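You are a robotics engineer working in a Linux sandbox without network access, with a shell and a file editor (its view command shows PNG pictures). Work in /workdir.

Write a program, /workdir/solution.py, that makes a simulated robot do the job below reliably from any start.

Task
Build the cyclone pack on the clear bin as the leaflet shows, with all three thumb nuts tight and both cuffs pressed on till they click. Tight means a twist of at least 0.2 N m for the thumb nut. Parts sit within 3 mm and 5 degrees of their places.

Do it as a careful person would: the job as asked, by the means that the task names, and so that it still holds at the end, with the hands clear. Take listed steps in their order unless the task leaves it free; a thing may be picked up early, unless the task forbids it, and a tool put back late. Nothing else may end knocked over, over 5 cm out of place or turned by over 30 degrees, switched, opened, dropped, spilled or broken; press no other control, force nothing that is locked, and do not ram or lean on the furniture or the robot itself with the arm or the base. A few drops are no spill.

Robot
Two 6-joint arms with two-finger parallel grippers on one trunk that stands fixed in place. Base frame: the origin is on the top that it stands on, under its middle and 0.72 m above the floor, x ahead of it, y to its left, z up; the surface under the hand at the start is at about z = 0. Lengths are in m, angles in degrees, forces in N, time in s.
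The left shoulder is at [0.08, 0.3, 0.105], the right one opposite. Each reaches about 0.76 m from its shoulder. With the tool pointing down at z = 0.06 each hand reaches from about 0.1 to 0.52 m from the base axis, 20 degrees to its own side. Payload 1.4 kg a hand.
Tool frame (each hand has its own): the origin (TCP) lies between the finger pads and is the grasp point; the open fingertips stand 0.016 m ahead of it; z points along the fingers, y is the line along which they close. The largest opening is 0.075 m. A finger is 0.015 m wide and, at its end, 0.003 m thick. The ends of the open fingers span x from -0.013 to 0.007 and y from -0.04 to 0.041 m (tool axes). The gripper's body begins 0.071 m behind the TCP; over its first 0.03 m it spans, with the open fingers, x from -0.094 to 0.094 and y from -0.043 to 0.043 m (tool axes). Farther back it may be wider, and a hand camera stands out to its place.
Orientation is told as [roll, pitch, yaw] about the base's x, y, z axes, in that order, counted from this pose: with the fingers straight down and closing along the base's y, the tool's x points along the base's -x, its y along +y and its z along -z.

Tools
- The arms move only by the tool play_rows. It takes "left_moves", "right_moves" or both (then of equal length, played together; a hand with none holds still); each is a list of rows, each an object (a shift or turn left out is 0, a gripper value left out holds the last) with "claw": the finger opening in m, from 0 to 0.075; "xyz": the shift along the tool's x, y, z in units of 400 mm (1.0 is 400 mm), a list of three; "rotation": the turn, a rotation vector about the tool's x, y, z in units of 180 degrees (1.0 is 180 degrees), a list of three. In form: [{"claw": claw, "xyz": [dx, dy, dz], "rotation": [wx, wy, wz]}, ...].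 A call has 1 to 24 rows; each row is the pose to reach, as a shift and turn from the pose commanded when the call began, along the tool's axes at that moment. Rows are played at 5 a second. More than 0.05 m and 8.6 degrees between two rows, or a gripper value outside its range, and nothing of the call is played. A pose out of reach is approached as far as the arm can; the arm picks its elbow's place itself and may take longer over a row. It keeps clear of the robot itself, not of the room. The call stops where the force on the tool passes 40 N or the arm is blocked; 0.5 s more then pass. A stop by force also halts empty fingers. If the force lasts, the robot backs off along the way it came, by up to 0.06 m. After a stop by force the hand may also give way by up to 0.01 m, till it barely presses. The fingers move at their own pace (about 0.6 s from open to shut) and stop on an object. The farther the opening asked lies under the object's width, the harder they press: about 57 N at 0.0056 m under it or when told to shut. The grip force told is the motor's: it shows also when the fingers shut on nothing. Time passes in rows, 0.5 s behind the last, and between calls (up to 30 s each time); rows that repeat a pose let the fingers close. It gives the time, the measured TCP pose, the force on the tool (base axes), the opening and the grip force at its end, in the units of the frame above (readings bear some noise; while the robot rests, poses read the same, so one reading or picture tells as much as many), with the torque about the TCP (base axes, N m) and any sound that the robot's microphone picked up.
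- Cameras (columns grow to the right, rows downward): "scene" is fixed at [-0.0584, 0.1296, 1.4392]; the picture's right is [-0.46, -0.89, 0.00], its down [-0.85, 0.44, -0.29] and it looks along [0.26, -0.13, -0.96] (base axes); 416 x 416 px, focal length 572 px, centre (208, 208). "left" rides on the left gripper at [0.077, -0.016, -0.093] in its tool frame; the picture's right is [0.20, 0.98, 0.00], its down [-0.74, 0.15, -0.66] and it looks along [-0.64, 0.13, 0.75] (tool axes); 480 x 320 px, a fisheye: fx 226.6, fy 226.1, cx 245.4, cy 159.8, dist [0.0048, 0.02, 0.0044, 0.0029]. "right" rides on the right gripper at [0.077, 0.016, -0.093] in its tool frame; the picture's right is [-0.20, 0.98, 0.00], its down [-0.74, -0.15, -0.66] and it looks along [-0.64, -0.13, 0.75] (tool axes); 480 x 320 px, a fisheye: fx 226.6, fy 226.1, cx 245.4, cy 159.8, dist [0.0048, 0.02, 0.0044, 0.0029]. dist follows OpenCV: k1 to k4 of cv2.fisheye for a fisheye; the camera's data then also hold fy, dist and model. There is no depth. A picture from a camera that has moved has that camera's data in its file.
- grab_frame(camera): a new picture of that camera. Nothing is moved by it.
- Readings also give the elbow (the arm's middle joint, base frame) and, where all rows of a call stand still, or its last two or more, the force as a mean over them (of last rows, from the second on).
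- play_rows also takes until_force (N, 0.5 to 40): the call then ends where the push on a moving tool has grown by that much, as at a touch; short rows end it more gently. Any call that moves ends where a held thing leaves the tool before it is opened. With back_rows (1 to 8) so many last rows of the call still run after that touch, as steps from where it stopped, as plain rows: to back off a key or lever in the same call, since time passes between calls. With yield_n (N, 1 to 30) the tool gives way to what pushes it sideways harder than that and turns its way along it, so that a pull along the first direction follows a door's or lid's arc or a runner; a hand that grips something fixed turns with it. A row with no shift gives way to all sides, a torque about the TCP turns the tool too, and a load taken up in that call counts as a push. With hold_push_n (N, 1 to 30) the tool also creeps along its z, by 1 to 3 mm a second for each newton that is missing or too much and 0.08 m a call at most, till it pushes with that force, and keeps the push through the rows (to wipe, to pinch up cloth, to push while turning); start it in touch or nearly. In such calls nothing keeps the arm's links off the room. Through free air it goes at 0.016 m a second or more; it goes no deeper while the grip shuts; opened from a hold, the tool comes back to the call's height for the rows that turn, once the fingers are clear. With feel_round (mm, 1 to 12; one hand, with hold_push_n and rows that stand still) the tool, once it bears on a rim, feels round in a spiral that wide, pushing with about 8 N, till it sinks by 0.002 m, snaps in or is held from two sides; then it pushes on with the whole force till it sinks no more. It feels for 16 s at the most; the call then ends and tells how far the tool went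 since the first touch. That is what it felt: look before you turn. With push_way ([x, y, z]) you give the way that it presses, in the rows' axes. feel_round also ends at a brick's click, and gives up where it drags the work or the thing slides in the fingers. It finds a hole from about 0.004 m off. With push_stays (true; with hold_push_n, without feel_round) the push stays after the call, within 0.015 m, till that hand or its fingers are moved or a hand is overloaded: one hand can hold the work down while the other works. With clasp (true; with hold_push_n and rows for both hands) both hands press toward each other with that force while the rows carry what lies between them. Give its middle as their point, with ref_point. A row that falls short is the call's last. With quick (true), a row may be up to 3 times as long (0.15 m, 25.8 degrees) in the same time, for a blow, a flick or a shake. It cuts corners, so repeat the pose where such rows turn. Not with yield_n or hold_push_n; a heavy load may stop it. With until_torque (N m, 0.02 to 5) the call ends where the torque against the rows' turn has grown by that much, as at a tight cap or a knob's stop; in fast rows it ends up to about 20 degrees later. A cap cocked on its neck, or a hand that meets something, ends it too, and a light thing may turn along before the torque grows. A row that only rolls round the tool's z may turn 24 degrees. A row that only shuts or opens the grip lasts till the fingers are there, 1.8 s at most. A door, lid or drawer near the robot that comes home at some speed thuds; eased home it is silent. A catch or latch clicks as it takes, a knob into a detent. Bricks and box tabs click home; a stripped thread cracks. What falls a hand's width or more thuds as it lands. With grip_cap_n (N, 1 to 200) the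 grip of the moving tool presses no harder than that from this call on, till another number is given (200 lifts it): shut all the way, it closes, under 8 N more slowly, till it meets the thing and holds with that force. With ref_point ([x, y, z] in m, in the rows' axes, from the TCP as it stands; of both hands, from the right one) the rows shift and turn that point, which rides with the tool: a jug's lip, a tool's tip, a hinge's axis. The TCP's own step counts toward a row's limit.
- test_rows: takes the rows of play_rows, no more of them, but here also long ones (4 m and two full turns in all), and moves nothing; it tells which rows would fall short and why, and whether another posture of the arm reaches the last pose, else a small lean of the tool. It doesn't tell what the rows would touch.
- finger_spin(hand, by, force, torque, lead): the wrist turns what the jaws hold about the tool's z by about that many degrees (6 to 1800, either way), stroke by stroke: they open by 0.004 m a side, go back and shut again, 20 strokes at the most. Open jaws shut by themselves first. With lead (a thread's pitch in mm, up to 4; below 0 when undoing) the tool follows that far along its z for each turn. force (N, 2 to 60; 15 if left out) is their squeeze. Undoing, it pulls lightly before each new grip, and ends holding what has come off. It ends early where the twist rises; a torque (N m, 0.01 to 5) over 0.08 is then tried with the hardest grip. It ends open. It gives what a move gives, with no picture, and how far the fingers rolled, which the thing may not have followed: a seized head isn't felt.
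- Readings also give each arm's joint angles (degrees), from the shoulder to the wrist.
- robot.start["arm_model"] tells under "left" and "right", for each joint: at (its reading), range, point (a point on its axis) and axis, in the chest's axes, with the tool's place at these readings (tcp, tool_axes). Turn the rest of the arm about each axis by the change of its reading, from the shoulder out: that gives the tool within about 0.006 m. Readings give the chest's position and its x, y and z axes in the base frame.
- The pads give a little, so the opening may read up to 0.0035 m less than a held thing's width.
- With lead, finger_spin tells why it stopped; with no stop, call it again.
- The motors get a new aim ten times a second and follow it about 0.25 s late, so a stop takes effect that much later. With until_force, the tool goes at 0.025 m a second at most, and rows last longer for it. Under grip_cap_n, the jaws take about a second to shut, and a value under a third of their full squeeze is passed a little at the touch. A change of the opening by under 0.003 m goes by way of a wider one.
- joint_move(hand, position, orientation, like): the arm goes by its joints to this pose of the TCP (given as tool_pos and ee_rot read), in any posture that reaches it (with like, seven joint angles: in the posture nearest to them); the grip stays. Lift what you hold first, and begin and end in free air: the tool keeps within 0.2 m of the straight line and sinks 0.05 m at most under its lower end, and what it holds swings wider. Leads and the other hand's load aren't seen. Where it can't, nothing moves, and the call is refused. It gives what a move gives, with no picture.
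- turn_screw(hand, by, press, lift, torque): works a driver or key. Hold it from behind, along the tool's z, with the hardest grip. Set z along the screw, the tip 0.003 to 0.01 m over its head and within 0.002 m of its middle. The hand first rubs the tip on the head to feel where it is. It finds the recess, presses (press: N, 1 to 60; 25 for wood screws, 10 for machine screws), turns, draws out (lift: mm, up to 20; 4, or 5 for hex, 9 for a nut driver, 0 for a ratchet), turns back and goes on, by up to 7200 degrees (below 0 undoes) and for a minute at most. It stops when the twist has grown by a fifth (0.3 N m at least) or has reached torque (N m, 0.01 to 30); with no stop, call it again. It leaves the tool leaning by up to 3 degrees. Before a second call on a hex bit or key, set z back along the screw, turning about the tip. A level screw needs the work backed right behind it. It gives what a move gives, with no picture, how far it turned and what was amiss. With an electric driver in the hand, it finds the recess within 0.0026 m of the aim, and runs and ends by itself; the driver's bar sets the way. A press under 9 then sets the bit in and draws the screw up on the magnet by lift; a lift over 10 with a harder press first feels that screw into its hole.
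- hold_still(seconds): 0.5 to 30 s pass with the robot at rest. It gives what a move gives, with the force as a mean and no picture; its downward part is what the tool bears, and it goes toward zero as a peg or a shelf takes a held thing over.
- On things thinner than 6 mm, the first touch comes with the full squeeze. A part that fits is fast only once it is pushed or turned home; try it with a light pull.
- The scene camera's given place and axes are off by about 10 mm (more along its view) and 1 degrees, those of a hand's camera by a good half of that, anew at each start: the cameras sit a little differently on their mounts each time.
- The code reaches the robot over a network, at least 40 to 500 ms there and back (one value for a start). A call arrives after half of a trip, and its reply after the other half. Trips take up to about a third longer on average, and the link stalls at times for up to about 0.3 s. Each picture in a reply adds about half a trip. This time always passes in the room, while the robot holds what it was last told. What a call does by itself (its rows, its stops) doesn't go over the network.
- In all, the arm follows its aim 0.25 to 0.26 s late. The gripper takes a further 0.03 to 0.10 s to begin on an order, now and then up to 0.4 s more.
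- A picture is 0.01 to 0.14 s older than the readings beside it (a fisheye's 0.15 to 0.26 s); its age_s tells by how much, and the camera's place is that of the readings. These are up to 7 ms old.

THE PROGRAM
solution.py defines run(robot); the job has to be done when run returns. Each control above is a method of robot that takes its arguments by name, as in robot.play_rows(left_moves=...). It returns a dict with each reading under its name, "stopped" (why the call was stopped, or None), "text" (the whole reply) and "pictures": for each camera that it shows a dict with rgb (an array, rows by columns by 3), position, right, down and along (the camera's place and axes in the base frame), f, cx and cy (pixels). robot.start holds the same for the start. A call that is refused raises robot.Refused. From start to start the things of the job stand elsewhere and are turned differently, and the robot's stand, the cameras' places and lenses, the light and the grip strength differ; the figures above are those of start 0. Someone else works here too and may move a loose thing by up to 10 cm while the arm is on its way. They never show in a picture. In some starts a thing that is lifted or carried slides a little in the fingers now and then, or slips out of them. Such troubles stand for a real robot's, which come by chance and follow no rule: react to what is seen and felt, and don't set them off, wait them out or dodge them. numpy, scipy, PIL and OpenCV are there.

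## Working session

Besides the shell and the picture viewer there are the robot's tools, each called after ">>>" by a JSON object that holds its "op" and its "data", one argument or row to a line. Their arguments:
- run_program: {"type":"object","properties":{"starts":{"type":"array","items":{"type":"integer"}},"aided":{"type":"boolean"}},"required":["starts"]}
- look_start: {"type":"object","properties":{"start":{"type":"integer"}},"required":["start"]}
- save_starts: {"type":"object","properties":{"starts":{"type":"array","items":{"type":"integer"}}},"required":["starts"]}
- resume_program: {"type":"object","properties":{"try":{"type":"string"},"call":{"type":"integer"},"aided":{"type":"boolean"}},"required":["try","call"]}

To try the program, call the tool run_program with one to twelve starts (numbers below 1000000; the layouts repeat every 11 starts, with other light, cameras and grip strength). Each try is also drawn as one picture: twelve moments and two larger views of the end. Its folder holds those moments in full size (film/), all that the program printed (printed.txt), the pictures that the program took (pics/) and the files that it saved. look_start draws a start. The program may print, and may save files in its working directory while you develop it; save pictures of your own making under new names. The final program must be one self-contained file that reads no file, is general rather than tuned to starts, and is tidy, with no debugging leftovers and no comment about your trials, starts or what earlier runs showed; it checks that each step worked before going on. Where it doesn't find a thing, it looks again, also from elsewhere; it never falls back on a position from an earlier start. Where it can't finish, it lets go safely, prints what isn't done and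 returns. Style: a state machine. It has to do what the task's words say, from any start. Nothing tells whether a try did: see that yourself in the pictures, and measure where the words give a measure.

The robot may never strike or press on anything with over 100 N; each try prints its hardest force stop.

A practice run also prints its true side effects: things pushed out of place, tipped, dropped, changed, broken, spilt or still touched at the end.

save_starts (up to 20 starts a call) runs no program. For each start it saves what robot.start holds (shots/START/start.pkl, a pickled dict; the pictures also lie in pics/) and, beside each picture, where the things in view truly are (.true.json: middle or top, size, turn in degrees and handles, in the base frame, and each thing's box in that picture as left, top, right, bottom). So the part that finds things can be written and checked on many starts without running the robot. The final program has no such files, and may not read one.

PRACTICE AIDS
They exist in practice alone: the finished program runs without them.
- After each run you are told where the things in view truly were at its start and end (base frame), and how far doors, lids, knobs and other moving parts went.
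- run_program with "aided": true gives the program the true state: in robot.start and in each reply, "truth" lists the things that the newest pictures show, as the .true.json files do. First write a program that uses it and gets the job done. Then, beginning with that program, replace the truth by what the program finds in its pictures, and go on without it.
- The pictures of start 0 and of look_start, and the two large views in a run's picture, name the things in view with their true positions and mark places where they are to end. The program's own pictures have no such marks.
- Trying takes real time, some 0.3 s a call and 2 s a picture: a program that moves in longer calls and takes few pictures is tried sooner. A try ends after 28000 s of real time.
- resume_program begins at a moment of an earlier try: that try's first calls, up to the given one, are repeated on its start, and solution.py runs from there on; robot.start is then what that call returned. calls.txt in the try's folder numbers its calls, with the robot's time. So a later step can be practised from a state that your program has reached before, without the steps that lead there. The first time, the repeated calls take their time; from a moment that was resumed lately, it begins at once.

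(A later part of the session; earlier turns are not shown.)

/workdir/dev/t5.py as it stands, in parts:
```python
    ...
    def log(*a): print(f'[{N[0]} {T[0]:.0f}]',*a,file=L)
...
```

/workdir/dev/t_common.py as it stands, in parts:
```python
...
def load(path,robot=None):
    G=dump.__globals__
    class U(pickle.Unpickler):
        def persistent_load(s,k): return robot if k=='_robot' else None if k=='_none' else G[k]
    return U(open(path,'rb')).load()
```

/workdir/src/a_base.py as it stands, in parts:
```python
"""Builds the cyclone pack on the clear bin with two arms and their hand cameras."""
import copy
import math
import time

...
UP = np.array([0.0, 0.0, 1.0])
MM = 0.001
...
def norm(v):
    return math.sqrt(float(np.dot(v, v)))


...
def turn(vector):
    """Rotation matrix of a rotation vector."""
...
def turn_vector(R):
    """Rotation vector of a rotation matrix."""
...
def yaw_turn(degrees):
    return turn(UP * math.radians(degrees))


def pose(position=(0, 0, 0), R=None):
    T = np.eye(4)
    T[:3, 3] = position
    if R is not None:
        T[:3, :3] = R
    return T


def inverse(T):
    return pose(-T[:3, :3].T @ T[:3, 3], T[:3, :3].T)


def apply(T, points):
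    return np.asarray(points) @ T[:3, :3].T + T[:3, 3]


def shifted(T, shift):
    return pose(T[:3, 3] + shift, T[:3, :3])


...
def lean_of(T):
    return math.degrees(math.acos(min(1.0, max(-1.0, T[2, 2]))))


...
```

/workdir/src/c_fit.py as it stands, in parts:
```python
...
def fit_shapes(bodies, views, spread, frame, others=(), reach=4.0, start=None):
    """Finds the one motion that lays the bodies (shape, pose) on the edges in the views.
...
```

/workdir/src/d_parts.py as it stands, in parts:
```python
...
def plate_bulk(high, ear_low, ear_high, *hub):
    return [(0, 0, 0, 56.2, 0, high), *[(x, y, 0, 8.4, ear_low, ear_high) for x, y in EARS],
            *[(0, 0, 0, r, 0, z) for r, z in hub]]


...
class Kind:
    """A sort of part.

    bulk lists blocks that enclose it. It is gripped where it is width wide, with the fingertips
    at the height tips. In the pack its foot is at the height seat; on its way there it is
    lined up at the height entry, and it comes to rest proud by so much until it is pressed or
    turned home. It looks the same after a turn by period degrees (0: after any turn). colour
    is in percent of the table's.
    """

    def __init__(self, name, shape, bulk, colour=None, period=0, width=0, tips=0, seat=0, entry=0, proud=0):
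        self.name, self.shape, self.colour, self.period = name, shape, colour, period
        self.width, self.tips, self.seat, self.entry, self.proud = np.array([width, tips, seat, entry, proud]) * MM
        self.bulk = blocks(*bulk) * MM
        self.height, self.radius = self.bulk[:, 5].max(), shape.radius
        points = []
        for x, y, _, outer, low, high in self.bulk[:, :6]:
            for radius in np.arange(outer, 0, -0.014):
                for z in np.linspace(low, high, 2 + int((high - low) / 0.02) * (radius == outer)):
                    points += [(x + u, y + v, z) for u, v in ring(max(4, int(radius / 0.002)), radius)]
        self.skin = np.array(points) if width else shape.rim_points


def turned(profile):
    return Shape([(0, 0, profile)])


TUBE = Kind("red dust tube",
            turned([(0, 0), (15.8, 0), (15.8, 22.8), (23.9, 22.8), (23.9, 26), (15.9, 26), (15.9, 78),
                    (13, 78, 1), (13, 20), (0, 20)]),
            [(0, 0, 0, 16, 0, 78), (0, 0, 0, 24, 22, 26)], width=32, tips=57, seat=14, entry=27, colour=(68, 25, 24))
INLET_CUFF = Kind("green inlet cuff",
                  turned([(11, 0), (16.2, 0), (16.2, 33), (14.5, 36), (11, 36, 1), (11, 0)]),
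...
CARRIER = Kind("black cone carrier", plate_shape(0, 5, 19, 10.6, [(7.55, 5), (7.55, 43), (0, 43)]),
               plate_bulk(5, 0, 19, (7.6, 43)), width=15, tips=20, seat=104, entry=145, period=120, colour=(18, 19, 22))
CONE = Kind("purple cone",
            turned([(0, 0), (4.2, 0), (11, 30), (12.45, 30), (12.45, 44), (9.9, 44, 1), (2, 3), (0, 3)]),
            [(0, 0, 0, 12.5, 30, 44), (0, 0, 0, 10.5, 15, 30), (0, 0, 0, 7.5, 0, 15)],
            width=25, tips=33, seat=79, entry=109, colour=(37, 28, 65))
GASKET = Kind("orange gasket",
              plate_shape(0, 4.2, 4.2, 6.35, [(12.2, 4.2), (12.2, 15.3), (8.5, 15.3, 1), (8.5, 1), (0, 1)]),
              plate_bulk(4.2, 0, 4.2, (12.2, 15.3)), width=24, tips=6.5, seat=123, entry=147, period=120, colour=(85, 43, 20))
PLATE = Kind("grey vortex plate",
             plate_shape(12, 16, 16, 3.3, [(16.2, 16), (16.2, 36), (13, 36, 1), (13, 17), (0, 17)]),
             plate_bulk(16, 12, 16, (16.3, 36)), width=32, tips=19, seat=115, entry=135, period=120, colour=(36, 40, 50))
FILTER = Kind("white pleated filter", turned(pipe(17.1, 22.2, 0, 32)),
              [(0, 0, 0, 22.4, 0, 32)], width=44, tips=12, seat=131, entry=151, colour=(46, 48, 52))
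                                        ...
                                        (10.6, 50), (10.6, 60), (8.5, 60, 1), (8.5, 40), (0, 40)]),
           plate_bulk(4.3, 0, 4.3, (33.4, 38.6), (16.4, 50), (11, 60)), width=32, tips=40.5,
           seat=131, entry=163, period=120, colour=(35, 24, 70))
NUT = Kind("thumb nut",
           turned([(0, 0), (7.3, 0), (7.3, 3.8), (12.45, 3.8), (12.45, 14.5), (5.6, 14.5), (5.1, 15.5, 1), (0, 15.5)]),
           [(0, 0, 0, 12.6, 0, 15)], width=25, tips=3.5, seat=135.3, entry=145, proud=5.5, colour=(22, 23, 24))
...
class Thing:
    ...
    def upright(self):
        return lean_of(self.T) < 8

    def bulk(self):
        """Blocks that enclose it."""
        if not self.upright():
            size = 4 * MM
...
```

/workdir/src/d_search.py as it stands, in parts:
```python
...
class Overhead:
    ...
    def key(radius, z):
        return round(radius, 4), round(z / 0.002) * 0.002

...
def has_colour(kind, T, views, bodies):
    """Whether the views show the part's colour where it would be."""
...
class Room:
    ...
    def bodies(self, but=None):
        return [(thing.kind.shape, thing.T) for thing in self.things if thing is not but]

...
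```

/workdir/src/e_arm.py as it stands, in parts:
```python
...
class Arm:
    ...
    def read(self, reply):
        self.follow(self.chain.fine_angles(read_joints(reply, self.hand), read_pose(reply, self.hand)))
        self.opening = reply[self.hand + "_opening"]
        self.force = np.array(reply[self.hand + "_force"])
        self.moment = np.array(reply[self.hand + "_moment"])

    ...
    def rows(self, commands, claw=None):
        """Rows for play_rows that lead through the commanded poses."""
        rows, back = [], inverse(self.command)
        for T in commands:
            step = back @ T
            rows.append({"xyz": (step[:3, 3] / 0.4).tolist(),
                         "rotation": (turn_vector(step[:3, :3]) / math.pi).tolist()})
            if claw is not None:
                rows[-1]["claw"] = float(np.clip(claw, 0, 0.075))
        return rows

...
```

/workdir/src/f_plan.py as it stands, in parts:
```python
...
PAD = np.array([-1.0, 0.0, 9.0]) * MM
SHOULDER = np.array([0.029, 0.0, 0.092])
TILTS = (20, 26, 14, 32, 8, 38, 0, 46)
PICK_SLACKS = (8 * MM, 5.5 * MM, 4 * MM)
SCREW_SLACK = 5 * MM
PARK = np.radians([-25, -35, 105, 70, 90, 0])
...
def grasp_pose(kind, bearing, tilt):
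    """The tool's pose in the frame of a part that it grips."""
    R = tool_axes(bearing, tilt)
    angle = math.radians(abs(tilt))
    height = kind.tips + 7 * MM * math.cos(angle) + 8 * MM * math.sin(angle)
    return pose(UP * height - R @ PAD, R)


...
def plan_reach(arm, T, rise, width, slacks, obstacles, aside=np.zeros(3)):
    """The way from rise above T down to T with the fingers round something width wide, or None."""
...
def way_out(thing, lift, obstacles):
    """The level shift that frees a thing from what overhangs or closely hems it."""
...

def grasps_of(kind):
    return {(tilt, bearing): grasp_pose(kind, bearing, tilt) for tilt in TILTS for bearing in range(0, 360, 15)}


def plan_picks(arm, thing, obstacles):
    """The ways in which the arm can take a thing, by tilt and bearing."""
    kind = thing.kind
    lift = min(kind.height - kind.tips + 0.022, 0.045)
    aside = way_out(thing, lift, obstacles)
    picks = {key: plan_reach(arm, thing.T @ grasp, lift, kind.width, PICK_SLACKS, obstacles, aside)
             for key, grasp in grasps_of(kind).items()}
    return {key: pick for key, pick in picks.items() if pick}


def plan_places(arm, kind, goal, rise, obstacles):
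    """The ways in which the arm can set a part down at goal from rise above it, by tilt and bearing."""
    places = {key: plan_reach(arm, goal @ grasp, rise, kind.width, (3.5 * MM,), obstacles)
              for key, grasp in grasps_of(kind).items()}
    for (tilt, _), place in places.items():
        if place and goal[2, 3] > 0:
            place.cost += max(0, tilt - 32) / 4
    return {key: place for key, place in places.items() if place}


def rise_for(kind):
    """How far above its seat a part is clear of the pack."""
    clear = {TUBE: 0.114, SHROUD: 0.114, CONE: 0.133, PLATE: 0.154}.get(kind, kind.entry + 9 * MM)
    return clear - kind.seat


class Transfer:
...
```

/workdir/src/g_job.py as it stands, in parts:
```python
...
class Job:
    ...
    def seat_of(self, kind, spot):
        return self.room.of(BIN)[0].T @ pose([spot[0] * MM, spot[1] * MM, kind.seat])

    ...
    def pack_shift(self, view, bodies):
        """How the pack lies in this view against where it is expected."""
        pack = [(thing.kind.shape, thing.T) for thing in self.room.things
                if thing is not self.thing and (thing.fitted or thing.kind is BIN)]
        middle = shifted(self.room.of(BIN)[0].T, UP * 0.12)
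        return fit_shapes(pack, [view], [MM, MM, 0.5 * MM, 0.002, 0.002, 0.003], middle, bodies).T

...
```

```bash
cd /workdir; cat src/c_fit.py; cat dev/t5.py dev/t_common.py dev/dv.py
```

```text
# ---------------------------------------------------------------- shapes and their outlines

class Shape:
    """A rigid thing made of turned solids and boxes; measures are in mm.

    A solid is (x, y, profile). Its profile runs through points (r, z) with the material on the
    left; a third entry marks a rim that shows even where it is no outline. Holes (x, y, r) go
    through flat faces. A box is (low corner, high corner); the edges of the first one's top show.
    """

    def __init__(self, solids, holes=(), boxes=()):
        walls, rims, circles = [], [], []
        for x, y, profile in solids:
            normals = []
            for a, b in zip(profile, profile[1:]):
                length = math.hypot(b[0] - a[0], b[1] - a[1]) + 1e-9
                normals.append(((b[1] - a[1]) / length, (a[0] - b[0]) / length))
                walls.append((x, y, a[0], a[1], b[0], b[1]))
            for k, corner in enumerate(profile):
                closed = profile[0][:2] == profile[-1][:2]
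                if corner[0] <= 0 or (closed and k == len(profile) - 1):
                    continue
                before = normals[k - 1] if k or closed else normals[0]
                after = normals[min(k, len(normals) - 1)]
                shows = len(corner) > 2
                if not shows and before[0] * after[1] - before[1] * after[0] <= 0.01:
                    continue
                if max(before[1], after[1]) > 0.5:
                    circles.append((x, y, *corner[:2]))
                count = int(min(72, max(14, 2.2 * corner[0])))
                for angle in (np.arange(count) + 0.5) * 2 * math.pi / count:
                    c, s = math.cos(angle), math.sin(angle)
                    rims.append((x + corner[0] * c, y + corner[0] * s, corner[1], -s, c, 0,
                                 before[0] * c, before[0] * s, before[1],
                                 after[0] * c, after[0] * s, after[1], shows))
        for (x0, y0, _), (x1, y1, z) in boxes[:1]:
            rims += [(x, y, z, 1, 0, 0, *[0] * 6, 1) for x in np.arange(x0 + 2, x1, 4) for y in (y0, y1)]
            rims += [(x, y, z, 0, 1, 0, *[0] * 6, 1) for y in np.arange(y0 + 2, y1, 4) for x in (x0, x1)]
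        self.boxes = np.array(boxes, float).reshape(-1, 2, 3) * MM
        rims = np.array(rims, float).reshape(-1, 13)
        self.rim_points, self.rim_ways = rims[:, :3] * MM, rims[:, 3:6]
        self.rim_faces, self.rim_shows = (rims[:, 6:9], rims[:, 9:12]), rims[:, 12] > 0
        walls = np.array(walls, float).reshape(-1, 6) * MM
        flat = np.abs(walls[:, 5] - walls[:, 3]) < 1e-6
        self.flats, self.slopes = walls[flat], walls[~flat]
        self.holes = np.array(holes, float).reshape(-1, 3) * MM
        self.height = self.rim_points[:, 2].max()
        self.radius = np.linalg.norm(self.rim_points[:, :2], axis=1).max() + MM
        sides = []
        for x, y, r0, z0, r1, z1 in self.slopes[self.slopes[:, 5] > self.slopes[:, 3] + 4.5 * MM]:
            count = int((z1 - z0) / (2.2 * MM))
            for share in (np.arange(count) + 0.5) / count:
                sides.append((x, y, r0 + share * (r1 - r0), z0 + share * (z1 - z0), (r1 - r0) / (z1 - z0)))
        self.sides = np.array(sides).reshape(-1, 5)
        circles = np.array([c for c in circles if c[2] > 3.1]) * MM
        tops = np.c_[circles[:, 0] + 0.6 * circles[:, 2], circles[:, 1] + 0.8 * circles[:, 2], circles[:, 3]]
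        self.circles = circles[~self.hides(tops, 100 * UP)]

    def edges(self, eye):
        """Points and directions of the edges that would show from eye if nothing hid them."""
        sight = eye - self.rim_points
        facing = [(sight * face).sum(1) for face in self.rim_faces]
        keep = self.rim_shows | (facing[0] * facing[1] < 0)
        points, ways = [self.rim_points[keep]], [self.rim_ways[keep]]
        x, y, r, z, slope = self.sides.T
        cosine = (r + slope * (eye[2] - z)) / (np.hypot(eye[0] - x, eye[1] - y) + 1e-9)
        keep = np.abs(cosine) < 0.97
        for sign in (-1, 1):
            angle = np.arctan2(eye[1] - y, eye[0] - x) + sign * np.arccos(np.clip(cosine, -1, 1))
            c, s = np.cos(angle), np.sin(angle)
            points.append(np.c_[x + r * c, y + r * s, z][keep])
            ways.append(np.c_[slope * c, slope * s, np.ones_like(c)][keep])
        return np.concatenate(points), np.concatenate(ways)

    def hides(self, points, eye):
        """Whether the shape lies between each point and eye."""
        way = eye - points
        way /= np.linalg.norm(way, axis=1)[:, None]
        px, py, pz = points.T[:, :, None]
        dx, dy, dz = way.T[:, :, None]
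        near = 0.6 * MM
        x, y, r0, z0, r1, _ = self.flats.T
        s = (z0 - pz) / np.where(np.abs(dz) < 1e-9, 1e-9, dz)
        X, Y = px + s * dx, py + s * dy
        r = np.hypot(X - x, Y - y)
        hit = (s > near) & ((r - r0) * (r - r1) < 0)
        if len(self.holes):
            i, j = np.nonzero(hit)
            hx, hy, hr = self.holes.T
            hit[i, j] = ~(np.hypot(X[i, j, None] - hx, Y[i, j, None] - hy) < hr).any(1)
        hidden = hit.any(1)
        x, y, r0, z0, r1, z1 = self.slopes.T
        slope = (r1 - r0) / (z1 - z0)
        radius = r0 + slope * (pz - z0) - 0.05 * MM * np.sign(z1 - z0)
        a = dx * dx + dy * dy - (slope * dz) ** 2
        a = np.where(np.abs(a) < 1e-9, 1e-9, a)
        b = (px - x) * dx + (py - y) * dy - radius * slope * dz
        disc = b * b - a * ((px - x) ** 2 + (py - y) ** 2 - radius ** 2)
        root = np.sqrt(np.maximum(disc, 0))
        for s in ((-b - root) / a, (-b + root) / a):
            z = pz + s * dz
            hidden |= ((disc > 0) & (s > near) & ((z - z0) * (z - z1) < 0)).any(1)
        for box in self.boxes:
            s = (box[:, None] - points) / (way + 1e-12)
            hidden |= np.maximum(s.min(0).max(1), near) < s.max(0).min(1)
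        return hidden


def hidden_by(bodies, points, eye):
    """Whether any of the bodies (shape, pose) lies between each point and eye."""
    hidden = np.zeros(len(points), bool)
    way = eye - points
    length = np.linalg.norm(way, axis=1)
    for shape, T in bodies:
        offset = apply(T, [0, 0, shape.height / 2]) - points
        along = np.clip((offset * way).sum(1) / length ** 2, 0, 1)
        reach = math.hypot(shape.radius, shape.height / 2)
        rows = np.flatnonzero(~hidden & (np.linalg.norm(offset - along[:, None] * way, axis=1) < reach))
        if len(rows):
            back = inverse(T)
            hidden[rows] = shape.hides(apply(back, points[rows]), apply(back, eye))
    return hidden


def sample(image, pixels):
    """Bilinear samples of an image at an array of pixels."""
    pixels = np.asarray(pixels, np.float32)
    flat = pixels.reshape(-1, 2)
    if not len(flat):
        return np.zeros(pixels.shape[:-1] + image.shape[2:], image.dtype)
    padded = np.zeros((-(-len(flat) // 512) * 512, 2), np.float32)
    padded[:len(flat)] = flat
    values = cv2.remap(image, padded.reshape(-1, 512, 2), None, cv2.INTER_LINEAR)
    return values.reshape((-1,) + image.shape[2:])[:len(flat)].reshape(pixels.shape[:-1] + image.shape[2:])


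class Trace:
    """The edges of a shape that show in one view, and the picture's edges beside them."""

    STEP = 0.5

    def __init__(self, view, shape, T, others=(), reach=4.0):
        self.view = view
        eye = view.T[:3, 3]
        points, ways = shape.edges(apply(inverse(T), eye))
        pixels = view.project(apply(T, points))
        keep = np.flatnonzero(view.shows(apply(T, points)))
        keep = keep[~hidden_by([(shape, T), *others], apply(T, points[keep]), eye)]
        self.points, self.pixels = points[keep], pixels[keep]
        along = view.project(apply(T, self.points + 0.1 * MM * ways[keep])) - self.pixels
        along /= np.linalg.norm(along, axis=1)[:, None] + 1e-12
        self.normals = np.c_[-along[:, 1], along[:, 0]]
        self.offsets = np.arange(-reach - self.STEP, reach + self.STEP + 0.01, self.STEP)
        spots = self.pixels[:, None, :] + self.offsets[:, None] * self.normals[:, None, :]
        slopes = sample(view.slopes(), spots).reshape(len(keep), len(self.offsets), 2, 3) / 20
        across = np.linalg.norm(np.einsum("nkac,na->nkc", slopes, self.normals), axis=2)
        sideways = np.linalg.norm(np.einsum("nkac,na->nkc", slopes, along), axis=2)
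        left, middle, right = across[:, :-2], across[:, 1:-1], across[:, 2:]
        peak = (middle > left) & (middle >= right) & (middle > 1.3 * sideways[:, 1:-1])
        peak &= view.inside(spots[:, 1:-1])
        bend = np.minimum(left + right - 2 * middle, -1e-6)
        self.found = self.offsets[1:-1] + self.STEP * np.clip(0.5 * (left - right) / bend, -0.5, 0.5)
        strength = np.where(peak, middle, 0)
        self.trust = strength ** 2 / (strength ** 2 + 5.0 ** 2)
        self.trust *= np.sqrt(strength / (strength.max(1, keepdims=True, initial=0) + 1e-6))

    def moved(self, T):
        """How far each edge point has moved across its edge when the shape is at T."""
        return ((self.view.project(apply(T, self.points)) - self.pixels) * self.normals).sum(1)

    def match(self, moved, width):
        """Distance to the likeliest picture edge and the weight that it deserves."""
        miss = self.found - moved[:, None]
        weight = self.trust / (1 + (miss / width) ** 2) ** 2
        rows, best = np.arange(len(miss)), weight.argmax(1)
        return miss[rows, best], weight[rows, best]


class Fit:
    """Result of a fit: the motion, the share of edges found, their number and what stays unsure."""

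    def __init__(self, T, quality, count, spread, step):
        self.T, self.quality, self.count, self.spread, self.step = T, quality, count, spread, step


def fit_shapes(bodies, views, spread, frame, others=(), reach=4.0, start=None):
    """Finds the one motion that lays the bodies (shape, pose) on the edges in the views.

    spread tells how large it may be: three shifts and three turns in the axes of frame.
    The search begins at start. The result's T is the motion.
    """
    spread = np.maximum(np.array(spread, float), 1e-7)
    free = np.flatnonzero(spread > 1e-6)
    back = inverse(frame)

    def motion(x):
        return frame @ pose(x[:3], turn(x[3:])) @ back

    x = np.zeros(6) if start is None else np.array(start, float)
    quality, count, H = 0.0, 0, np.diag(spread[free] ** -2.0)
    for span, widths in ((reach, (0.7 * reach, 0.5 * reach, 0.35 * reach, 1.2)), (2.5, (1.2, 0.9, 0.7, 0.7))):
        moved = [(shape, motion(x) @ T) for shape, T in bodies]
        traces = [(Trace(view, shape, T, [*others, *moved[:k], *moved[k + 1:]], span), bodies[k][1])
                  for view in views for k, (shape, T) in enumerate(moved)]
        traces = [(trace, T) for trace, T in traces if len(trace.points) >= 6]
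        if not traces:
            return Fit(motion(x), 0.0, 0, spread, x)
        count = sum(len(trace.points) for trace, _ in traces)
        J = np.stack([np.concatenate([trace.moved(motion(x + 1e-5 * np.eye(6)[k]) @ T) for trace, T in traces])
                      for k in free], 1) * 1e5
        traces = [trace for trace, _ in traces]
        bounds = np.cumsum([len(trace.points) for trace in traces])[:-1]
        share = np.concatenate([np.full(len(t.points), min(1.0, 80 / len(t.points))) for t in traces])
        begun = x.copy()
        for width in np.repeat(widths, 2):
            shifts = np.split(J @ (x - begun)[free], bounds)
            miss, weight = map(np.concatenate, zip(*[t.match(m, width) for t, m in zip(traces, shifts)]))
            quality = float(weight.mean())
            weight = weight * share / max(0.6, 0.6 * width) ** 2
            H = J.T @ (J * weight[:, None]) + np.diag(spread[free] ** -2.0)
            x[free] += np.linalg.solve(H, J.T @ (weight * miss) - x[free] / spread[free] ** 2)
    left = np.zeros(6)
    left[free] = np.sqrt(np.diag(np.linalg.inv(H)))
    return Fit(motion(x), quality, count, left, x)
# development wrapper: logs, checkpoints, resume
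import sys as _sys, traceback as _tb, os as _os
RESUME=None;LAST=None;VERB=1
def mm(x): return (np.array(x)*np.r_[[1e3]*3,[57.3]*3][:len(x)]).round(1)
def run(robot):
    G=run.__globals__;L=open('log.txt','w',buffering=1);N=[0];T=[0.];LOG=[];TR=[];HF=[];QS=[];ST=[]
    def log(*a): print(f'[{N[0]} {T[0]:.0f}]',*a,file=L)
    pr=print
    def both(*a,**k):
        pr(*a,**k)
        if 'file' not in k: log('PRINT',*a)
    G['print']=both;G['log']=log
    job=Job(robot);state='survey';_os.makedirs('views',exist_ok=True)
    if RESUME:
        N[0],state,job=load(RESUME,robot)
        for a in job.arms: a.in_step=False;a.read(robot.start)
    call0=Rig.call
    def counted(self,name,**kw):
        N[0]+=1
        try: r=call0(self,name,**kw)
        except robot.Refused as e: log('REFUSED',name,e);raise
        T[0]=r.get('time',T[0]) or T[0]
        if r.get('truth'): TR[:]=r['truth']
        if name=='test_rows':
            if 'fall short' in r['text']: log('   test:',r['text'][:200].replace('\n',' | '))
        elif name!='grab_frame':
            extra=[l for l in r['text'].split('\n') if not l.startswith(('time','left_','right_','chest','left joints','right joints','stops so far'))]
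            if extra: log('   text:',extra)
        return r
    Rig.call=counted
    fit0=fit_shapes
    def fit(bodies,views,*a,**k):
        f=fit0(bodies,views,*a,**k);fr=_sys._getframe(1);who=fr.f_code.co_name
        if who in('fit','<genexpr>'): who=fr.f_back.f_code.co_name+'/'+who
        if 'check_held' in who: HF.append(f)
        elif len(views)==1 and (f.quality<0.3 and f.count or 'doubt' not in who):
            nm=[n for n,kd in dict(KN,rack=RACK).items() if kd.shape is bodies[-1][0]][0]
            log('   fit',who,nm,'q',round(f.quality,2),f.count,mm(f.step))
        return f
    G['fit_shapes']=fit
    look0=Arm.look
    def look(arm):
        v=look0(arm);held=job.held.copy() if job.held is not None else None
        dump((N[0],cur[0],v,job.thing and Thing(job.thing.kind,job.thing.T.copy()),held,list(TR)),f'views/{N[0]}.pkl');return v
    Arm.look=look
    def wrap(cls,name,show):
        f0=getattr(cls,name)
        def f(self,*a,**k):
            r=f0(self,*a,**k);show(self,r,*a,**k);return r
        setattr(cls,name,f)
    def st(arm): return f'F{arm.force} M{arm.moment} o{arm.opening}'
    def off(j): return mm(gap(j.seat,j.arm.pose()@j.held)) if j.held is not None and j.seat is not None else ''
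    def held_log(j,r):
        b=max(HF[1:],key=lambda f:f.quality);log('   held',j.thing.kind.name,'q',round(HF[0].quality,2),mm(HF[0].step),*(('SLID' if b.quality>HF[0].quality+0.06 else 'alt',round(b.quality,2),mm(b.step)) if b.quality>HF[0].quality+0.03 else ()),'o',j.arm.opening);HF.clear()
    wrap(Job,'check_held',held_log)
    settle0=Arm.settle
    def settle(a,T_,*x):
        ST[:]=[T_,mm(gap(T_,a.pose())[:3])];r=settle0(a,T_,*x)
        if not(cur[0]=='screw' and r): log('   settle',r,*ST[1:],mm(gap(T_,a.pose()))[3:])
        return r
    Arm.settle=settle
    wrap(Arm,'grip',lambda a,r,c:cur[0]=='screw' or log('   grip',c,st(a)))
    wrap(Arm,'press',lambda a,r,c:log('   press',c,off(job),st(a)))
    wrap(Job,'lower',lambda j,r,aim:log('   lowered',round(r*1e3,1),off(j),st(j.arm)))
    def played(a,r,*x,**k):
        who=_sys._getframe(2).f_code.co_name;QS.append((N[0],cur[0],who,a.hand,a.q.copy(),a.command.copy(),a.force.copy(),a.moment.copy(),a.opening,a.claw))
        if who=='settle': ST.append(mm(gap(ST[0],a.pose())[:3]))
        if who=='lower': log('     step',off(job),a.force)
    wrap(Arm,'play',played)
    wrap(Job,'sweep',lambda j,r,a,b,*x,**k:a>b and log('   sweep',a,b,mm(gap(j.nut_pose(b),j.arm.pose())),st(j.arm)))
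    wrap(Job,'approach',lambda j,r,ts:log('   approach',r,len(ts),*((j.arm.hand,'tilt',round(180-lean_of(j.transfer.pick.T)),'cost',round(j.transfer.cost,2),'room',mm([j.transfer.pick.room,j.transfer.place.room]),'aside',mm(j.transfer.pick.aside),'at',mm(j.thing.T[:3,3])) if ts else ())))
    wrap(Room,'take_stock',lambda R,r,vs:log('   stock',len(vs),'missing',[k.name for k in R.missing()]))
    cur=[state];state=getattr(job,state)
    try:
        while state:
            cur[0]=state.__name__;log('==',cur[0],job.todo[0][0].name if job.todo else '','cpu',round(time.process_time()),'MB',__import__('resource').getrusage(0).ru_maxrss//1024)
            if cur[0] in('choose','search','screw','dropped'):
                vs=job.views
                if cur[0]!='search': job.views=[]
                dump((N[0],cur[0],job),f'state{N[0]}.pkl');job.views=vs
            if LAST is not None and len(job.todo)<=LAST: break
            state=state()
    except Exception:
        log(_tb.format_exc());raise
    finally: dump(QS,'qs.pkl')
import pickle
np.set_printoptions(suppress=True,linewidth=200)
KN=dict(tube=TUBE,shroud=SHROUD,carrier=CARRIER,cone=CONE,gasket=GASKET,plate=PLATE,filter=FILTER,sleeve=SLEEVE,lid=LID,nut=NUT,green=INLET_CUFF,yellow=OUTLET_CUFF,bin=BIN)
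def dump(obj,path):
    G=dump.__globals__;ids={id(v):k for k,v in G.items() if isinstance(v,Kind) or (isinstance(v,type) and v.__module__==Kind.__module__)}
    class P(pickle.Pickler):
        def persistent_id(s,o):
            if id(o) in ids: return ids[id(o)]
            if type(o).__name__=='Robot' or hasattr(o,'play_rows') and not isinstance(o,type): return '_robot'
            if callable(o) and getattr(o,'__name__','')=='counted': return '_none'
        def reducer_override(s,o):
            if isinstance(o,View): return (object.__new__,(View,),dict(o.__dict__,gradient=None))
            if id(type(o)) in ids: return (object.__new__,(type(o),),o.__dict__)
            return NotImplemented
    with open(path,'wb') as f: P(f).dump(obj)
def load(path,robot=None):
    G=dump.__globals__
    class U(pickle.Unpickler):
        def persistent_load(s,k): return robot if k=='_robot' else None if k=='_none' else G[k]
    return U(open(path,'rb')).load()
import os,glob,pickle,sys
os.environ['OPENBLAS_NUM_THREADS']='1'
for f in sorted(glob.glob('/workdir/src/*.py')): exec(compile(open(f).read(),f,'exec'),globals())
np.set_printoptions(suppress=True,linewidth=200)
def oldviews(path,chains=None):
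    log=pickle.load(open(path,'rb'));st=log[0][2]
    chains=chains or {h:Chain(st['arm_model'][h],np.array(st['chest position'])) for h in HANDS}
    V=[];last=st;dr={h:np.zeros(6) for h in HANDS}
    for k,c,r in log:
        if k!='pic':
            for h in HANDS:
                d=read_joints(r,h)-read_joints(last,h); dr[h]=np.where(abs(d)>0.004,np.sign(d),dr[h])
            last=r;continue
        if c!='scene': V.append(View(r['pictures'][c],c,chains[c],read_joints(last,c),dr[c],last[c+'_opening']))
    return st,chains,V
def oldmasks(V):
    masks={}
    for h in HANDS:
        g=np.array([cv2.cvtColor(v.rgb,cv2.COLOR_RGB2GRAY) for v in V if v.hand==h])
        masks[h]=cv2.erode((np.percentile(g,85,axis=0)>95).astype(np.uint8),np.ones((9,9),np.uint8))
    return masks
class Crop:
    """upright pinhole crop around a point"""
    def __init__(s,v,c,half,n=400):
        s.v=v;s.c=np.array(c,float);e=v.T[:3,3];s.D=norm(s.c-e);z=(s.c-e)/s.D;x=np.cross(z,UP);x/=norm(x);y=np.cross(z,x)
        s.R=np.c_[x,y,z];s.n=n;s.k=n/2/half
        g=(np.arange(n)-n/2+0.5)/s.k;P=s.c+g[None,:,None]*x+g[:,None,None]*y
        uv=v.project(P).astype(np.float32);s.im=cv2.remap(v.rgb[:,:,::-1],uv[...,0],uv[...,1],cv2.INTER_CUBIC)
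        s.el=np.degrees(np.arcsin(-z[2]))
    def px(s,P):
        X=(np.asarray(P)-s.v.T[:3,3])@s.R;return X[...,:2]/X[...,2:]*s.D*s.k+s.n/2-0.5
    def dots(s,P,col=(0,255,0),r=0):
        for u in s.px(P).reshape(-1,2):
            if abs(u).max()<5000: cv2.circle(s.im,(int(round(u[0])),int(round(u[1]))),r,col,-1)
    def gamma(s,g): s.im=(255*(s.im/255.)**g).astype(np.uint8)
    def text(s,t): cv2.putText(s.im,t,(3,14),0,0.45,(0,255,255),1)
def sheet(ims,cols,out='/workdir/v/a.png'):
    ims=list(ims);H=max(i.shape[0] for i in ims);W=max(i.shape[1] for i in ims)
    ims=[cv2.copyMakeBorder(i,0,H-i.shape[0],0,W-i.shape[1],0) for i in ims]
    while len(ims)%cols: ims.append(ims[0]*0)
    cv2.imwrite(out,np.vstack([np.hstack(ims[i:i+cols]) for i in range(0,len(ims),cols)]))
exec(open('/workdir/dev/t_common.py').read())
def survey(n,run='020'):
    arms,V,TR=load(f'/workdir/runs/{run}_start{n}/log.pkl');W=[]
    for a in arms.values(): a.chain.errors=Chain.ERROR_MEAN.copy()
    for v in V: v.recalibrate()
    for t in TR:
        K=[k for k in KN.values() if k.name==t['name']]
        if K:
            T=pose([*t['centre'][:2],0],yaw_turn(t['yaw']+90));T=T@pose([-0.0111*(K[0].period==120),0,0])
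            if not any(w.kind is K[0] and norm(w.T[:3,3]-T[:3,3])<0.004 for w in W): W.append(Thing(K[0],T))
    return arms,V,W
```

```bash
cd /workdir; cat dev/l1.py | head -40; ls runs/022_start2 | head -30; cat > dev/r1.py <<'E'
exec(open('/workdir/dev/dv.py').read())
for n in (2,6,10):
    fs=sorted(glob.glob(f'runs/022_start{n}/views/*.pkl'),key=lambda f:int(os.path.basename(f)[:-4]))
    for f in fs[-22:]:
        c,st,v,th,held,TR=load(f)
        if st in('release','tighten'): print(n,c,st,[(t['name'][:6],t['centre'],t.get('yaw')) for t in TR if 'lid' in t['name'] or 'nut' in t['name'] and t['centre'][2]>0.1])
E
python3 dev/r1.py
```

```text
import re,sys,glob,numpy as np
def vec(s): return np.array(s.split(),float)
rows={}
for f in sorted(glob.glob(f'runs/{sys.argv[1]}_start*/log.txt')):
    st=f.split('start')[1].split('/')[0];L=open(f).read().split('\n');dh=np.zeros(6);kind=None
    for i,l in enumerate(L):
        m=re.search(r'== pick (.*) cpu',l)
        if m: kind=m[1];dh=np.zeros(6);slid=''
        m=re.search(r'approach True \d+ (\w+) tilt (\d+)',l)
        if m: tilt=m[1][0]+m[2]
        if '   held ' in l:
            v=re.findall(r'\[([-\d\. ]+)\]',l)[1:];dh=dh+vec(v[-1] if 'SLID' in l else v[0]);slid+='S'*('SLID' in l)
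        if 'fit pack_shift' in l: ps=vec(re.findall(r'\[([-\d\. ]+)\]',l)[1])
        m=re.search(r'lowered ([-\d\.]+)',l)
        if m and not any('set_down' in x for x in L[i-9:i]):
            nxt=' '.join(L[i+1:i+9]);rel=re.search(r'fit release \w+ q ([\d\.]+) \d+ \[([-\d\. ]+)\]',nxt)
            rows.setdefault(kind,[]).append((st,tilt,float(m[1]),ps[2],dh[:3].round(1),slid,'STICK' if 'sticks' in ' '.join(L[i+1:i+4]) else (rel[1],vec(rel[2])) if rel else ''))
for k,r in rows.items():
    if len(sys.argv)>2 and sys.argv[2] in k:
        for x in r: print(*x[:3],'packz',x[3],'held',x[4],x[5],'raw',round(x[2]+x[3]-x[4][2],1),x[6][0] if isinstance(x[6],tuple) else x[6])
    ok=[x for x in r if isinstance(x[6],tuple)]
    if ok:
        a=np.array([x[2] for x in ok]);q=np.array([float(x[6][0]) for x in ok]);s=np.array([x[6][1] for x in ok]);h=np.array([x[4] for x in ok])
        print(f'{k:22s} n {len(ok)} stuck {len(r)-len(ok)} low {a.min():.1f}/{np.median(a):.1f}/{a.max():.1f} packz {np.median([x[3] for x in ok]):.1f} held {np.median(h,0).round(1)} sd {h.std(0).round(1)} relq {q.min():.2f}/{np.median(q):.2f} z {s[:,2].min()}/{np.median(s[:,2]):.1f}/{s[:,2].max()} lean {np.hypot(s[:,3],s[:,4]).max():.1f}')
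calls.txt
film
film.png
log.txt
pics
printed.txt
qs.pkl
solution.py
state1012.pkl
state1041.pkl
state113.pkl
state140.pkl
state174.pkl
state180.pkl
state203.pkl
state227.pkl
state256.pkl
state286.pkl
state312.pkl
state342.pkl
state372.pkl
state393.pkl
state426.pkl
state460.pkl
state492.pkl
state518.pkl
state544.pkl
state572.pkl
state599.pkl
state698.pkl
2 599 release [('purple', [0.364, 0.009, 0.161], 30.0)]
2 690 tighten [('purple', [0.364, 0.009, 0.161], 30.0)]
2 720 release [('purple', [0.364, 0.009, 0.161], 30.0), ('thumb ', [0.44, 0.0, 0.15], -64.0)]
2 863 tighten [('purple', [0.364, 0.009, 0.161], 30.0), ('thumb ', [0.44, 0.0, 0.144], -98.0)]
2 919 release [('purple', [0.364, 0.009, 0.161], 30.0), ('thumb ', [0.335, -0.061, 0.15], 7.0), ('thumb ', [0.44, 0.0, 0.144], -113.0)]
2 1001 tighten [('purple', [0.364, 0.009, 0.161], 30.0), ('thumb ', [0.335, -0.061, 0.144], -33.0), ('thumb ', [0.44, 0.0, 0.144], -113.0)]
2 1041 release [('purple', [0.364, 0.009, 0.161], 30.0), ('thumb ', [0.335, -0.061, 0.144], -50.0), ('thumb ', [0.44, 0.0, 0.144], -113.0)]
6 600 release [('purple', [0.381, 0.001, 0.161], -90.0), ('thumb ', [0.335, -0.061, 0.15], -114.0)]
6 681 tighten [('purple', [0.381, 0.0, 0.161], -90.0), ('thumb ', [0.335, -0.061, 0.144], -149.0)]
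6 734 release [('purple', [0.381, 0.0, 0.161], -90.0), ('thumb ', [0.335, -0.061, 0.144], -163.0)]
6 843 tighten [('purple', [0.381, 0.001, 0.161], -90.0), ('thumb ', [0.335, -0.061, 0.144], -163.0)]
6 878 release [('purple', [0.381, 0.001, 0.161], -90.0), ('thumb ', [0.335, -0.061, 0.144], -163.0), ('thumb ', [0.44, 0.0, 0.15], 79.0)]
6 1012 tighten [('purple', [0.381, 0.001, 0.161], -90.0), ('thumb ', [0.335, -0.061, 0.144], -163.0), ('thumb ', [0.44, 0.0, 0.144], 43.0)]
6 1050 release [('purple', [0.381, 0.001, 0.161], -90.0), ('thumb ', [0.335, -0.061, 0.144], -163.0), ('thumb ', [0.44, 0.0, 0.144], 25.0)]
10 656 release [('purple', [0.365, 0.01, 0.161], 30.0)]
10 745 tighten [('purple', [0.365, 0.01, 0.161], 30.0)]
10 785 release [('purple', [0.365, 0.01, 0.161], 30.0), ('thumb ', [0.335, 0.061, 0.15], 155.0), ('thumb ', [0.335, -0.061, 0.144], 135.0)]
10 885 tighten [('purple', [0.365, 0.01, 0.161], 30.0), ('thumb ', [0.335, 0.061, 0.144], 113.0), ('thumb ', [0.335, -0.061, 0.144], 135.0)]
10 923 release [('purple', [0.365, 0.01, 0.161], 30.0), ('thumb ', [0.44, 0.0, 0.15], 10.0), ('thumb ', [0.335, 0.061, 0.144], 100.0), ('thumb ', [0.335, -0.061, 0.144], 135.0)]
10 1051 tighten [('purple', [0.365, 0.01, 0.161], 30.0), ('thumb ', [0.44, 0.0, 0.144], -27.0), ('thumb ', [0.335, 0.061, 0.144], 100.0), ('thumb ', [0.335, -0.061, 0.144], 135.0)]
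10 1087 release [('purple', [0.365, 0.01, 0.161], 30.0), ('thumb ', [0.44, 0.0, 0.144], -41.0), ('thumb ', [0.335, 0.061, 0.144], 100.0), ('thumb ', [0.335, -0.061, 0.144], 135.0)]
```

```bash
cd /workdir; cat > dev/r2.py <<'E'
exec(open('/workdir/dev/dv.py').read())
import collections
P=collections.defaultdict(list);A=collections.defaultdict(list)
num=lambda f:int(''.join(c for c in os.path.basename(f) if c.isdigit()))
for n in range(1,12):
    sts=sorted(glob.glob(f'runs/022_start{n}/state*.pkl'),key=num)
    L=open(f'runs/022_start{n}/log.txt').read().split('\n')
    calls=[int(l[1:].split()[0]) for l in L if 'fit release' in l]
    for c in calls:
        c_,st,v,th,held,TR=load(f'runs/022_start{n}/views/{c}.pkl')
        s=[f for f in sts if num(f)>=c]
        if not s: continue
        _,_,job=load(s[0]);thing=job.thing;kind=thing.kind
        T=job.pack_shift(v,[(kind.shape,thing.T)])@shifted(thing.T,UP*kind.proud*(kind is NUT))
        f=fit_shapes([(kind.shape,T)],[v],[MM,MM,3*MM,.03,.03,.02],T,job.room.bodies(thing))
        P[kind.name].append(f'{f.quality:.2f}/{f.count}'+('' if has_colour(kind,f.T@T,[v],job.room.bodies(thing)) else 'X'))
        todo=[t for t in job.todo if t!=(kind,job.spot)]
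        if todo:
            k2,sp=todo[0];T=job.pack_shift(v,[(kind.shape,thing.T)])@shifted(job.seat_of(k2,sp),UP*k2.proud*(k2 is NUT))
            f=fit_shapes([(k2.shape,T)],[v],[MM,MM,3*MM,.03,.03,.02],T,job.room.bodies())
            if f.count>20: A[k2.name].append(f'{f.quality:.2f}'+('' if has_colour(k2,f.T@T,[v],job.room.bodies()) else 'X'))
for k in P: print(k,'\n  P',*sorted(P[k])[:14],'\n  A',*sorted(A[k])[::-1][:14])
E
python3 dev/r2.py
```

```text
red dust tube 
  P 0.64/120 0.65/121 0.66/112 0.67/133 0.68/137 0.70/113 0.71/122 0.74/120 0.74/130 0.78/111 0.82/114 
  A
green inlet cuff 
  P 0.45/78 0.47/87 0.49/87 0.51/87 0.52/87 0.54/83 0.54/86 0.55/87 0.63/80 0.63/80 
  A 0.12 0.06
mesh shroud 
  P 0.38/131 0.41/136 0.48/124 0.48/127 0.48/129 0.48/131 0.49/124 0.49/139 0.50/137 0.52/131 
  A 0.28X 0.24 0.22 0.18 0.17 0.17 0.16 0.16 0.15 0.08
black cone carrier 
  P 0.50/316 0.51/291 0.52/292 0.53/283 0.53/299 0.55/292 0.55/308 0.56/326 0.57/342 0.59/343 
  A 0.16X 0.15X 0.15X 0.15X 0.14X 0.13X 0.12X 0.12X 0.12X 0.12X
purple cone 
  P 0.44/40X 0.47/43 0.47/44X 0.48/60X 0.50/48 0.50/60 0.51/43X 0.52/44X 0.53/44 0.54/50 0.55/41 0.55/42 0.55/47 0.56/45X 
  A 0.37X 0.31X 0.28X 0.27X 0.25X 0.24X 0.22X 0.22X 0.21X 0.21X 0.21X 0.20X 0.19X 0.19X
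orange gasket 
  P 0.44/229 0.45/216 0.45/225 0.45/231 0.46/239 0.47/232 0.49/221 0.52/216 
  A 0.10X 0.10X 0.09X 0.09X 0.08X 0.08X 0.08X 0.06X
grey vortex plate 
  P 0.42/258 0.43/258 0.44/252 0.44/255 0.44/260 0.46/258 0.47/231 0.49/262 
  A 0.30X 0.29X 0.29X 0.29X 0.27X 0.24X 0.24X 0.19X
white pleated filter 
  P 0.55/113 0.55/113 0.55/113 0.56/113 0.56/113 0.56/113 0.57/113 0.66/113 
  A 0.13 0.12 0.11 0.10 0.10 0.09 0.07 0.07
blue foam sleeve 
  P 0.58/141 0.60/130 0.63/138 0.64/141 0.65/125 0.67/111 0.67/141 0.69/141 
  A 0.29X 0.29X 0.29X 0.27X 0.27X 0.26X 0.26X 0.24X
purple filter lid 
  P 0.41/191 0.41/191 0.41/197 0.43/179 0.43/185 0.43/189 0.43/197 0.44/171 
  A 0.27X 0.23X 0.22X 0.21X 0.21X 0.18X 0.18X 0.18X
thumb nut 
  P 0.00/0 0.12/49X 0.12/50X 0.13/49X 0.17/31 0.37/20 0.44/52 0.45/49 0.48/48 0.48/49 0.49/49 0.52/49 0.53/49 0.54/10 
  A 0.27X 0.26X 0.25X 0.23X 0.18X 0.17X 0.17X 0.17X 0.15X 0.13X 0.13X 0.12X 0.12X 0.11X
yellow outlet cuff 
  P 0.42/84 0.49/84 0.50/84 0.50/85 
  A 0.34X 0.15X 0.13X 0.13X 0.03X
```

```bash
cd /workdir; cp -r src src_022; python3 - <<'E'
import re
def sub(path,old,new,cnt=1):
    s=open(path).read();assert s.count(old)>=1,(path,old);assert cnt!=1 or s.count(old)==1,(path,old,s.count(old));open(path,'w').write(s.replace(old,new))
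P='src/d_parts.py'
sub(P,'''    turned home. It looks the same after a turn by period degrees (0: after any turn). colour
    is in percent of the table's.
    """

    def __init__(self, name, shape, bulk, colour=None, period=0, width=0, tips=0, seat=0, entry=0, proud=0):
        self.name, self.shape, self.colour, self.period = name, shape, colour, period
''','''    turned home. It looks the same after a turn by period degrees (0: after any turn). colour
    is in percent of the table's. Lying on its side it leans by lying degrees.
    """

    def __init__(self, name, shape, bulk, colour=None, period=0, width=0, tips=0, seat=0, entry=0, proud=0, lying=90):
        self.name, self.shape, self.colour, self.period, self.lying = name, shape, colour, period, lying
''')
sub(P,'''        self.skin = np.array(points) if width else shape.rim_points
''','''        self.skin = np.array(points) if width else shape.rim_points

    def leaning(self, lean):
        """Its pose when it leans about its y axis and touches the table, with its middle over the origin."""
        R = turn([0, math.radians(lean), 0])
        return pose([-R[0, 2] * self.height / 2, 0, -(self.shape.rim_points @ R[2]).min()], R)

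    def sway(self):
        """A lean from which it is sure to drop back on its foot."""
        foot = self.shape.rim_points[self.shape.rim_points[:, 2] < MM]
        return 0.4 * math.degrees(math.atan2(np.linalg.norm(foot, axis=1).max(), self.height / 2))
''')
sub(P,'''            [(0, 0, 0, 16, 0, 78), (0, 0, 0, 24, 22, 26)], width=32, tips=57, seat=14, entry=27, colour=(68, 25, 24))''',
'''            [(0, 0, 0, 16, 0, 78), (0, 0, 0, 24, 22, 26)],
            width=32, tips=57, seat=14, entry=27, lying=98.7, colour=(68, 25, 24))''')
sub(P,"width=25, tips=33, seat=79, entry=109, colour","width=25, tips=32, seat=79, entry=109, lying=74.6, colour")
sub(P,'''plate_bulk(4.2, 0, 4.2, (12.2, 15.3)), width=24, tips=6.5, seat=123''','''plate_bulk(4.2, 0, 4.2, (12.2, 15.3)),
              width=24, tips=6.5, seat=123''')
sub(P,'''plate_bulk(16, 12, 16, (16.3, 36)), width=32''','''plate_bulk(16, 12, 16, (16.3, 36)),
             width=32''')
sub(P,'''plate_bulk(5, 0, 19, (7.6, 43)), width=15''','''plate_bulk(5, 0, 19, (7.6, 43)),
               width=15''')
sub(P,'''(11, 60)), width=32, tips=40.5,
           seat=131''','''(11, 60)),
           width=66, tips=15, seat=131''')
sub(P,'''        return lean_of(self.T) < 8
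''','''        return lean_of(self.T) < 8

    def middle(self):
        return apply(self.T, UP * self.kind.height / 2)
''')
A='src/e_arm.py'
sub(A,'''        rows, back = [], inverse(self.command)
        for T in commands:
            step = back @ T
            rows.append({"xyz": (step[:3, 3] / 0.4).tolist(),
                         "rotation": (turn_vector(step[:3, :3]) / math.pi).tolist()})
''','''        rows, back, last = [], inverse(self.command), np.zeros(3)
        for T in commands:
            step = back @ T
            short = turn_vector(step[:3, :3]) / math.pi
            long = short * (1 - 2 / max(norm(short), 1e-9))
            last = long if norm(short) > 0.2 and norm(long - last) < norm(short - last) else short
            rows.append({"xyz": (step[:3, 3] / 0.4).tolist(), "rotation": last.tolist()})
''')
F='src/f_plan.py'
sub(F,'''TILTS = (20, 26, 14, 32, 8, 38, 0, 46)
''','''TILTS = (20, 26, 14, 32, 8, 38, 0, 46)
ALL_TILTS = (*TILTS, *range(54, 180, 6), *range(-174, -18, 6), 180)
''')
sub(F,'''    angle = math.radians(abs(tilt))
    height = kind.tips + 7 * MM * math.cos(angle) + 8 * MM * math.sin(angle)
    return pose(UP * height - R @ PAD, R)
''','''    ahead = 7 * MM * abs(R[2, 2]) + 8 * MM * abs(R[2, 0])
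    height = kind.tips + ahead if abs(tilt) <= 90 else min(kind.tips + ahead, kind.height - 3.5 * MM - ahead)
    return pose(UP * height - R @ PAD, R)
''')
s=open(F).read()
a=s.index('def grasps_of');b=s.index('def rise_for')
s=s[:a]+'''def plan_picks(arm, thing, obstacles):
    """The ways in which the arm can take a thing, by tilt and bearing in the thing's frame."""
    kind = thing.kind
    if thing.upright():
        keys, lift = itertools.product(TILTS, range(0, 360, 15)), min(kind.height - kind.tips + 0.022, 0.045)
    else:
        keys, lift = itertools.product(ALL_TILTS, range(0, 360, 15 if lean_of(thing.T) > 170 else 180)), 0.045
    aside = way_out(thing, lift, obstacles) if thing.middle()[2] < 0.05 else np.zeros(3)
    poses = {key: thing.T @ grasp_pose(kind, key[1], key[0]) for key in keys}
    picks = {key: plan_reach(arm, T, lift, kind.width, PICK_SLACKS, obstacles, aside) for key, T in poses.items()}
    return {key: pick for key, pick in picks.items() if pick}


def plan_places(arm, kind, goal, rise, obstacles, tilts=TILTS, lean=0):
    """The ways in which the arm can set a part down at goal from rise above it, by tilt and heading."""
    places = {}
    for tilt, heading in itertools.product(tilts, range(0, 360, 15)):
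        T = goal @ pose(R=yaw_turn(heading)) @ (kind.leaning(lean) if lean else np.eye(4)) @ grasp_pose(kind, 0, tilt)
        place = plan_reach(arm, T, rise, kind.width, (3.5 * MM,), obstacles)
        if place:
            place.cost += max(0, abs(tilt) - 32) / 4 * (goal[2, 3] > 0) + (lean % 90 != 0) * 0.3
            places[tilt, heading] = place
    return places


'''+s[b:]
open(F,'w').write(s)
sub('src/a_base.py','import copy\nimport math','import copy\nimport itertools\nimport math')
E
grep -n "tool_axes" src/*.py
```

```text
src/a_base.py:98:def tool_axes(heading, tilt):
src/a_base.py:141:        R = Rotation.from_matrix(np.array(model["tool_axes"]).T).as_matrix()
src/f_plan.py:22:    R = tool_axes(bearing, tilt)
```

```bash
cd /workdir; python3 dev/l1.py 022 nut | grep -v "^[a-z]"; python3 dev/l1.py 021 nut | grep -v "^[a-z]"
```

```text
1 r20 4.1 packz 0.9 held [ 1.3 -0.5 -1.3] S raw 6.3 0.45
1 l26 3.0 packz 2.1 held [ 2.   0.2 -0.4] S raw 5.5 0.55
1 l20 7.4 packz 1.1 held [ 1.6  0.4 -0.3] S raw 8.8 STICK
1 l20 7.0 packz 0.9 held [ 1.7  0.4 -0.5] S raw 8.4 0.12
10 r20 5.0 packz 1.1 held [0.9 0.  0.3]  raw 5.8 0.48
10 l20 4.2 packz 1.5 held [ 2.5  0.2 -0.5] S raw 6.2 0.48
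10 r26 5.7 packz 0.7 held [0.6 0.  0.3]  raw 6.1 0.54
11 l20 4.6 packz 1.2 held [ 2.1  0.5 -0.2] S raw 6.0 0.49
11 r20 5.1 packz 1.2 held [ 0.4 -0.5  0. ]  raw 6.3 0.52
11 r26 7.8 packz 1.2 held [ 2.5 -0.3  1.3] S raw 7.7 STICK
11 r26 7.7 packz 1.3 held [ 2.6 -0.1  1.2] S raw 7.8 STICK
11 r26 4.6 packz 1.4 held [2.6 0.1 1. ] S raw 5.0 0.55
2 l20 4.4 packz 1.2 held [ 1.4  0.5 -0.3] S raw 5.9 0.63
2 l32 5.9 packz 1.1 held [0.4 0.3 0.6]  raw 6.4 0.56
2 r20 5.5 packz 1.1 held [ 0.5 -0.3  0.4]  raw 6.2 0.55
3 r20 5.1 packz 1.2 held [ 1.2 -0.6 -0.3] S raw 6.6 0.55
3 r32 5.9 packz 0.9 held [0.7 0.1 0.9]  raw 5.9 0.64
3 l26 7.3 packz 1.5 held [2.5 0.4 0.8] SS raw 8.0 0.12
4 r32 7.0 packz 1.2 held [ 2.8  0.  -0.2] S raw 8.4 0.17
6 r20 7.7 packz 1.1 held [ 0.1 -0.3  0.1]  raw 8.7 STICK
6 r20 4.7 packz 1.3 held [ 0.4 -0.2  0.2]  raw 5.8 0.53
6 l32 7.5 packz 1.3 held [1.7 0.6 0.3] S raw 8.5 STICK
6 l32 6.0 packz 1.2 held [1.7 1.1 1. ] S raw 6.2 0.44
6 l32 6.8 packz 1.2 held [-2.7  0.2  2.1] S raw 5.9 0.37
8 r38 -0.3 packz 1.0 held [-0.9  0.  -5.6] S raw 6.3 0.0
8 r20 6.9 packz 0.7 held [ 3.7 -0.5 -1.1] SS raw 8.7 0.13
```

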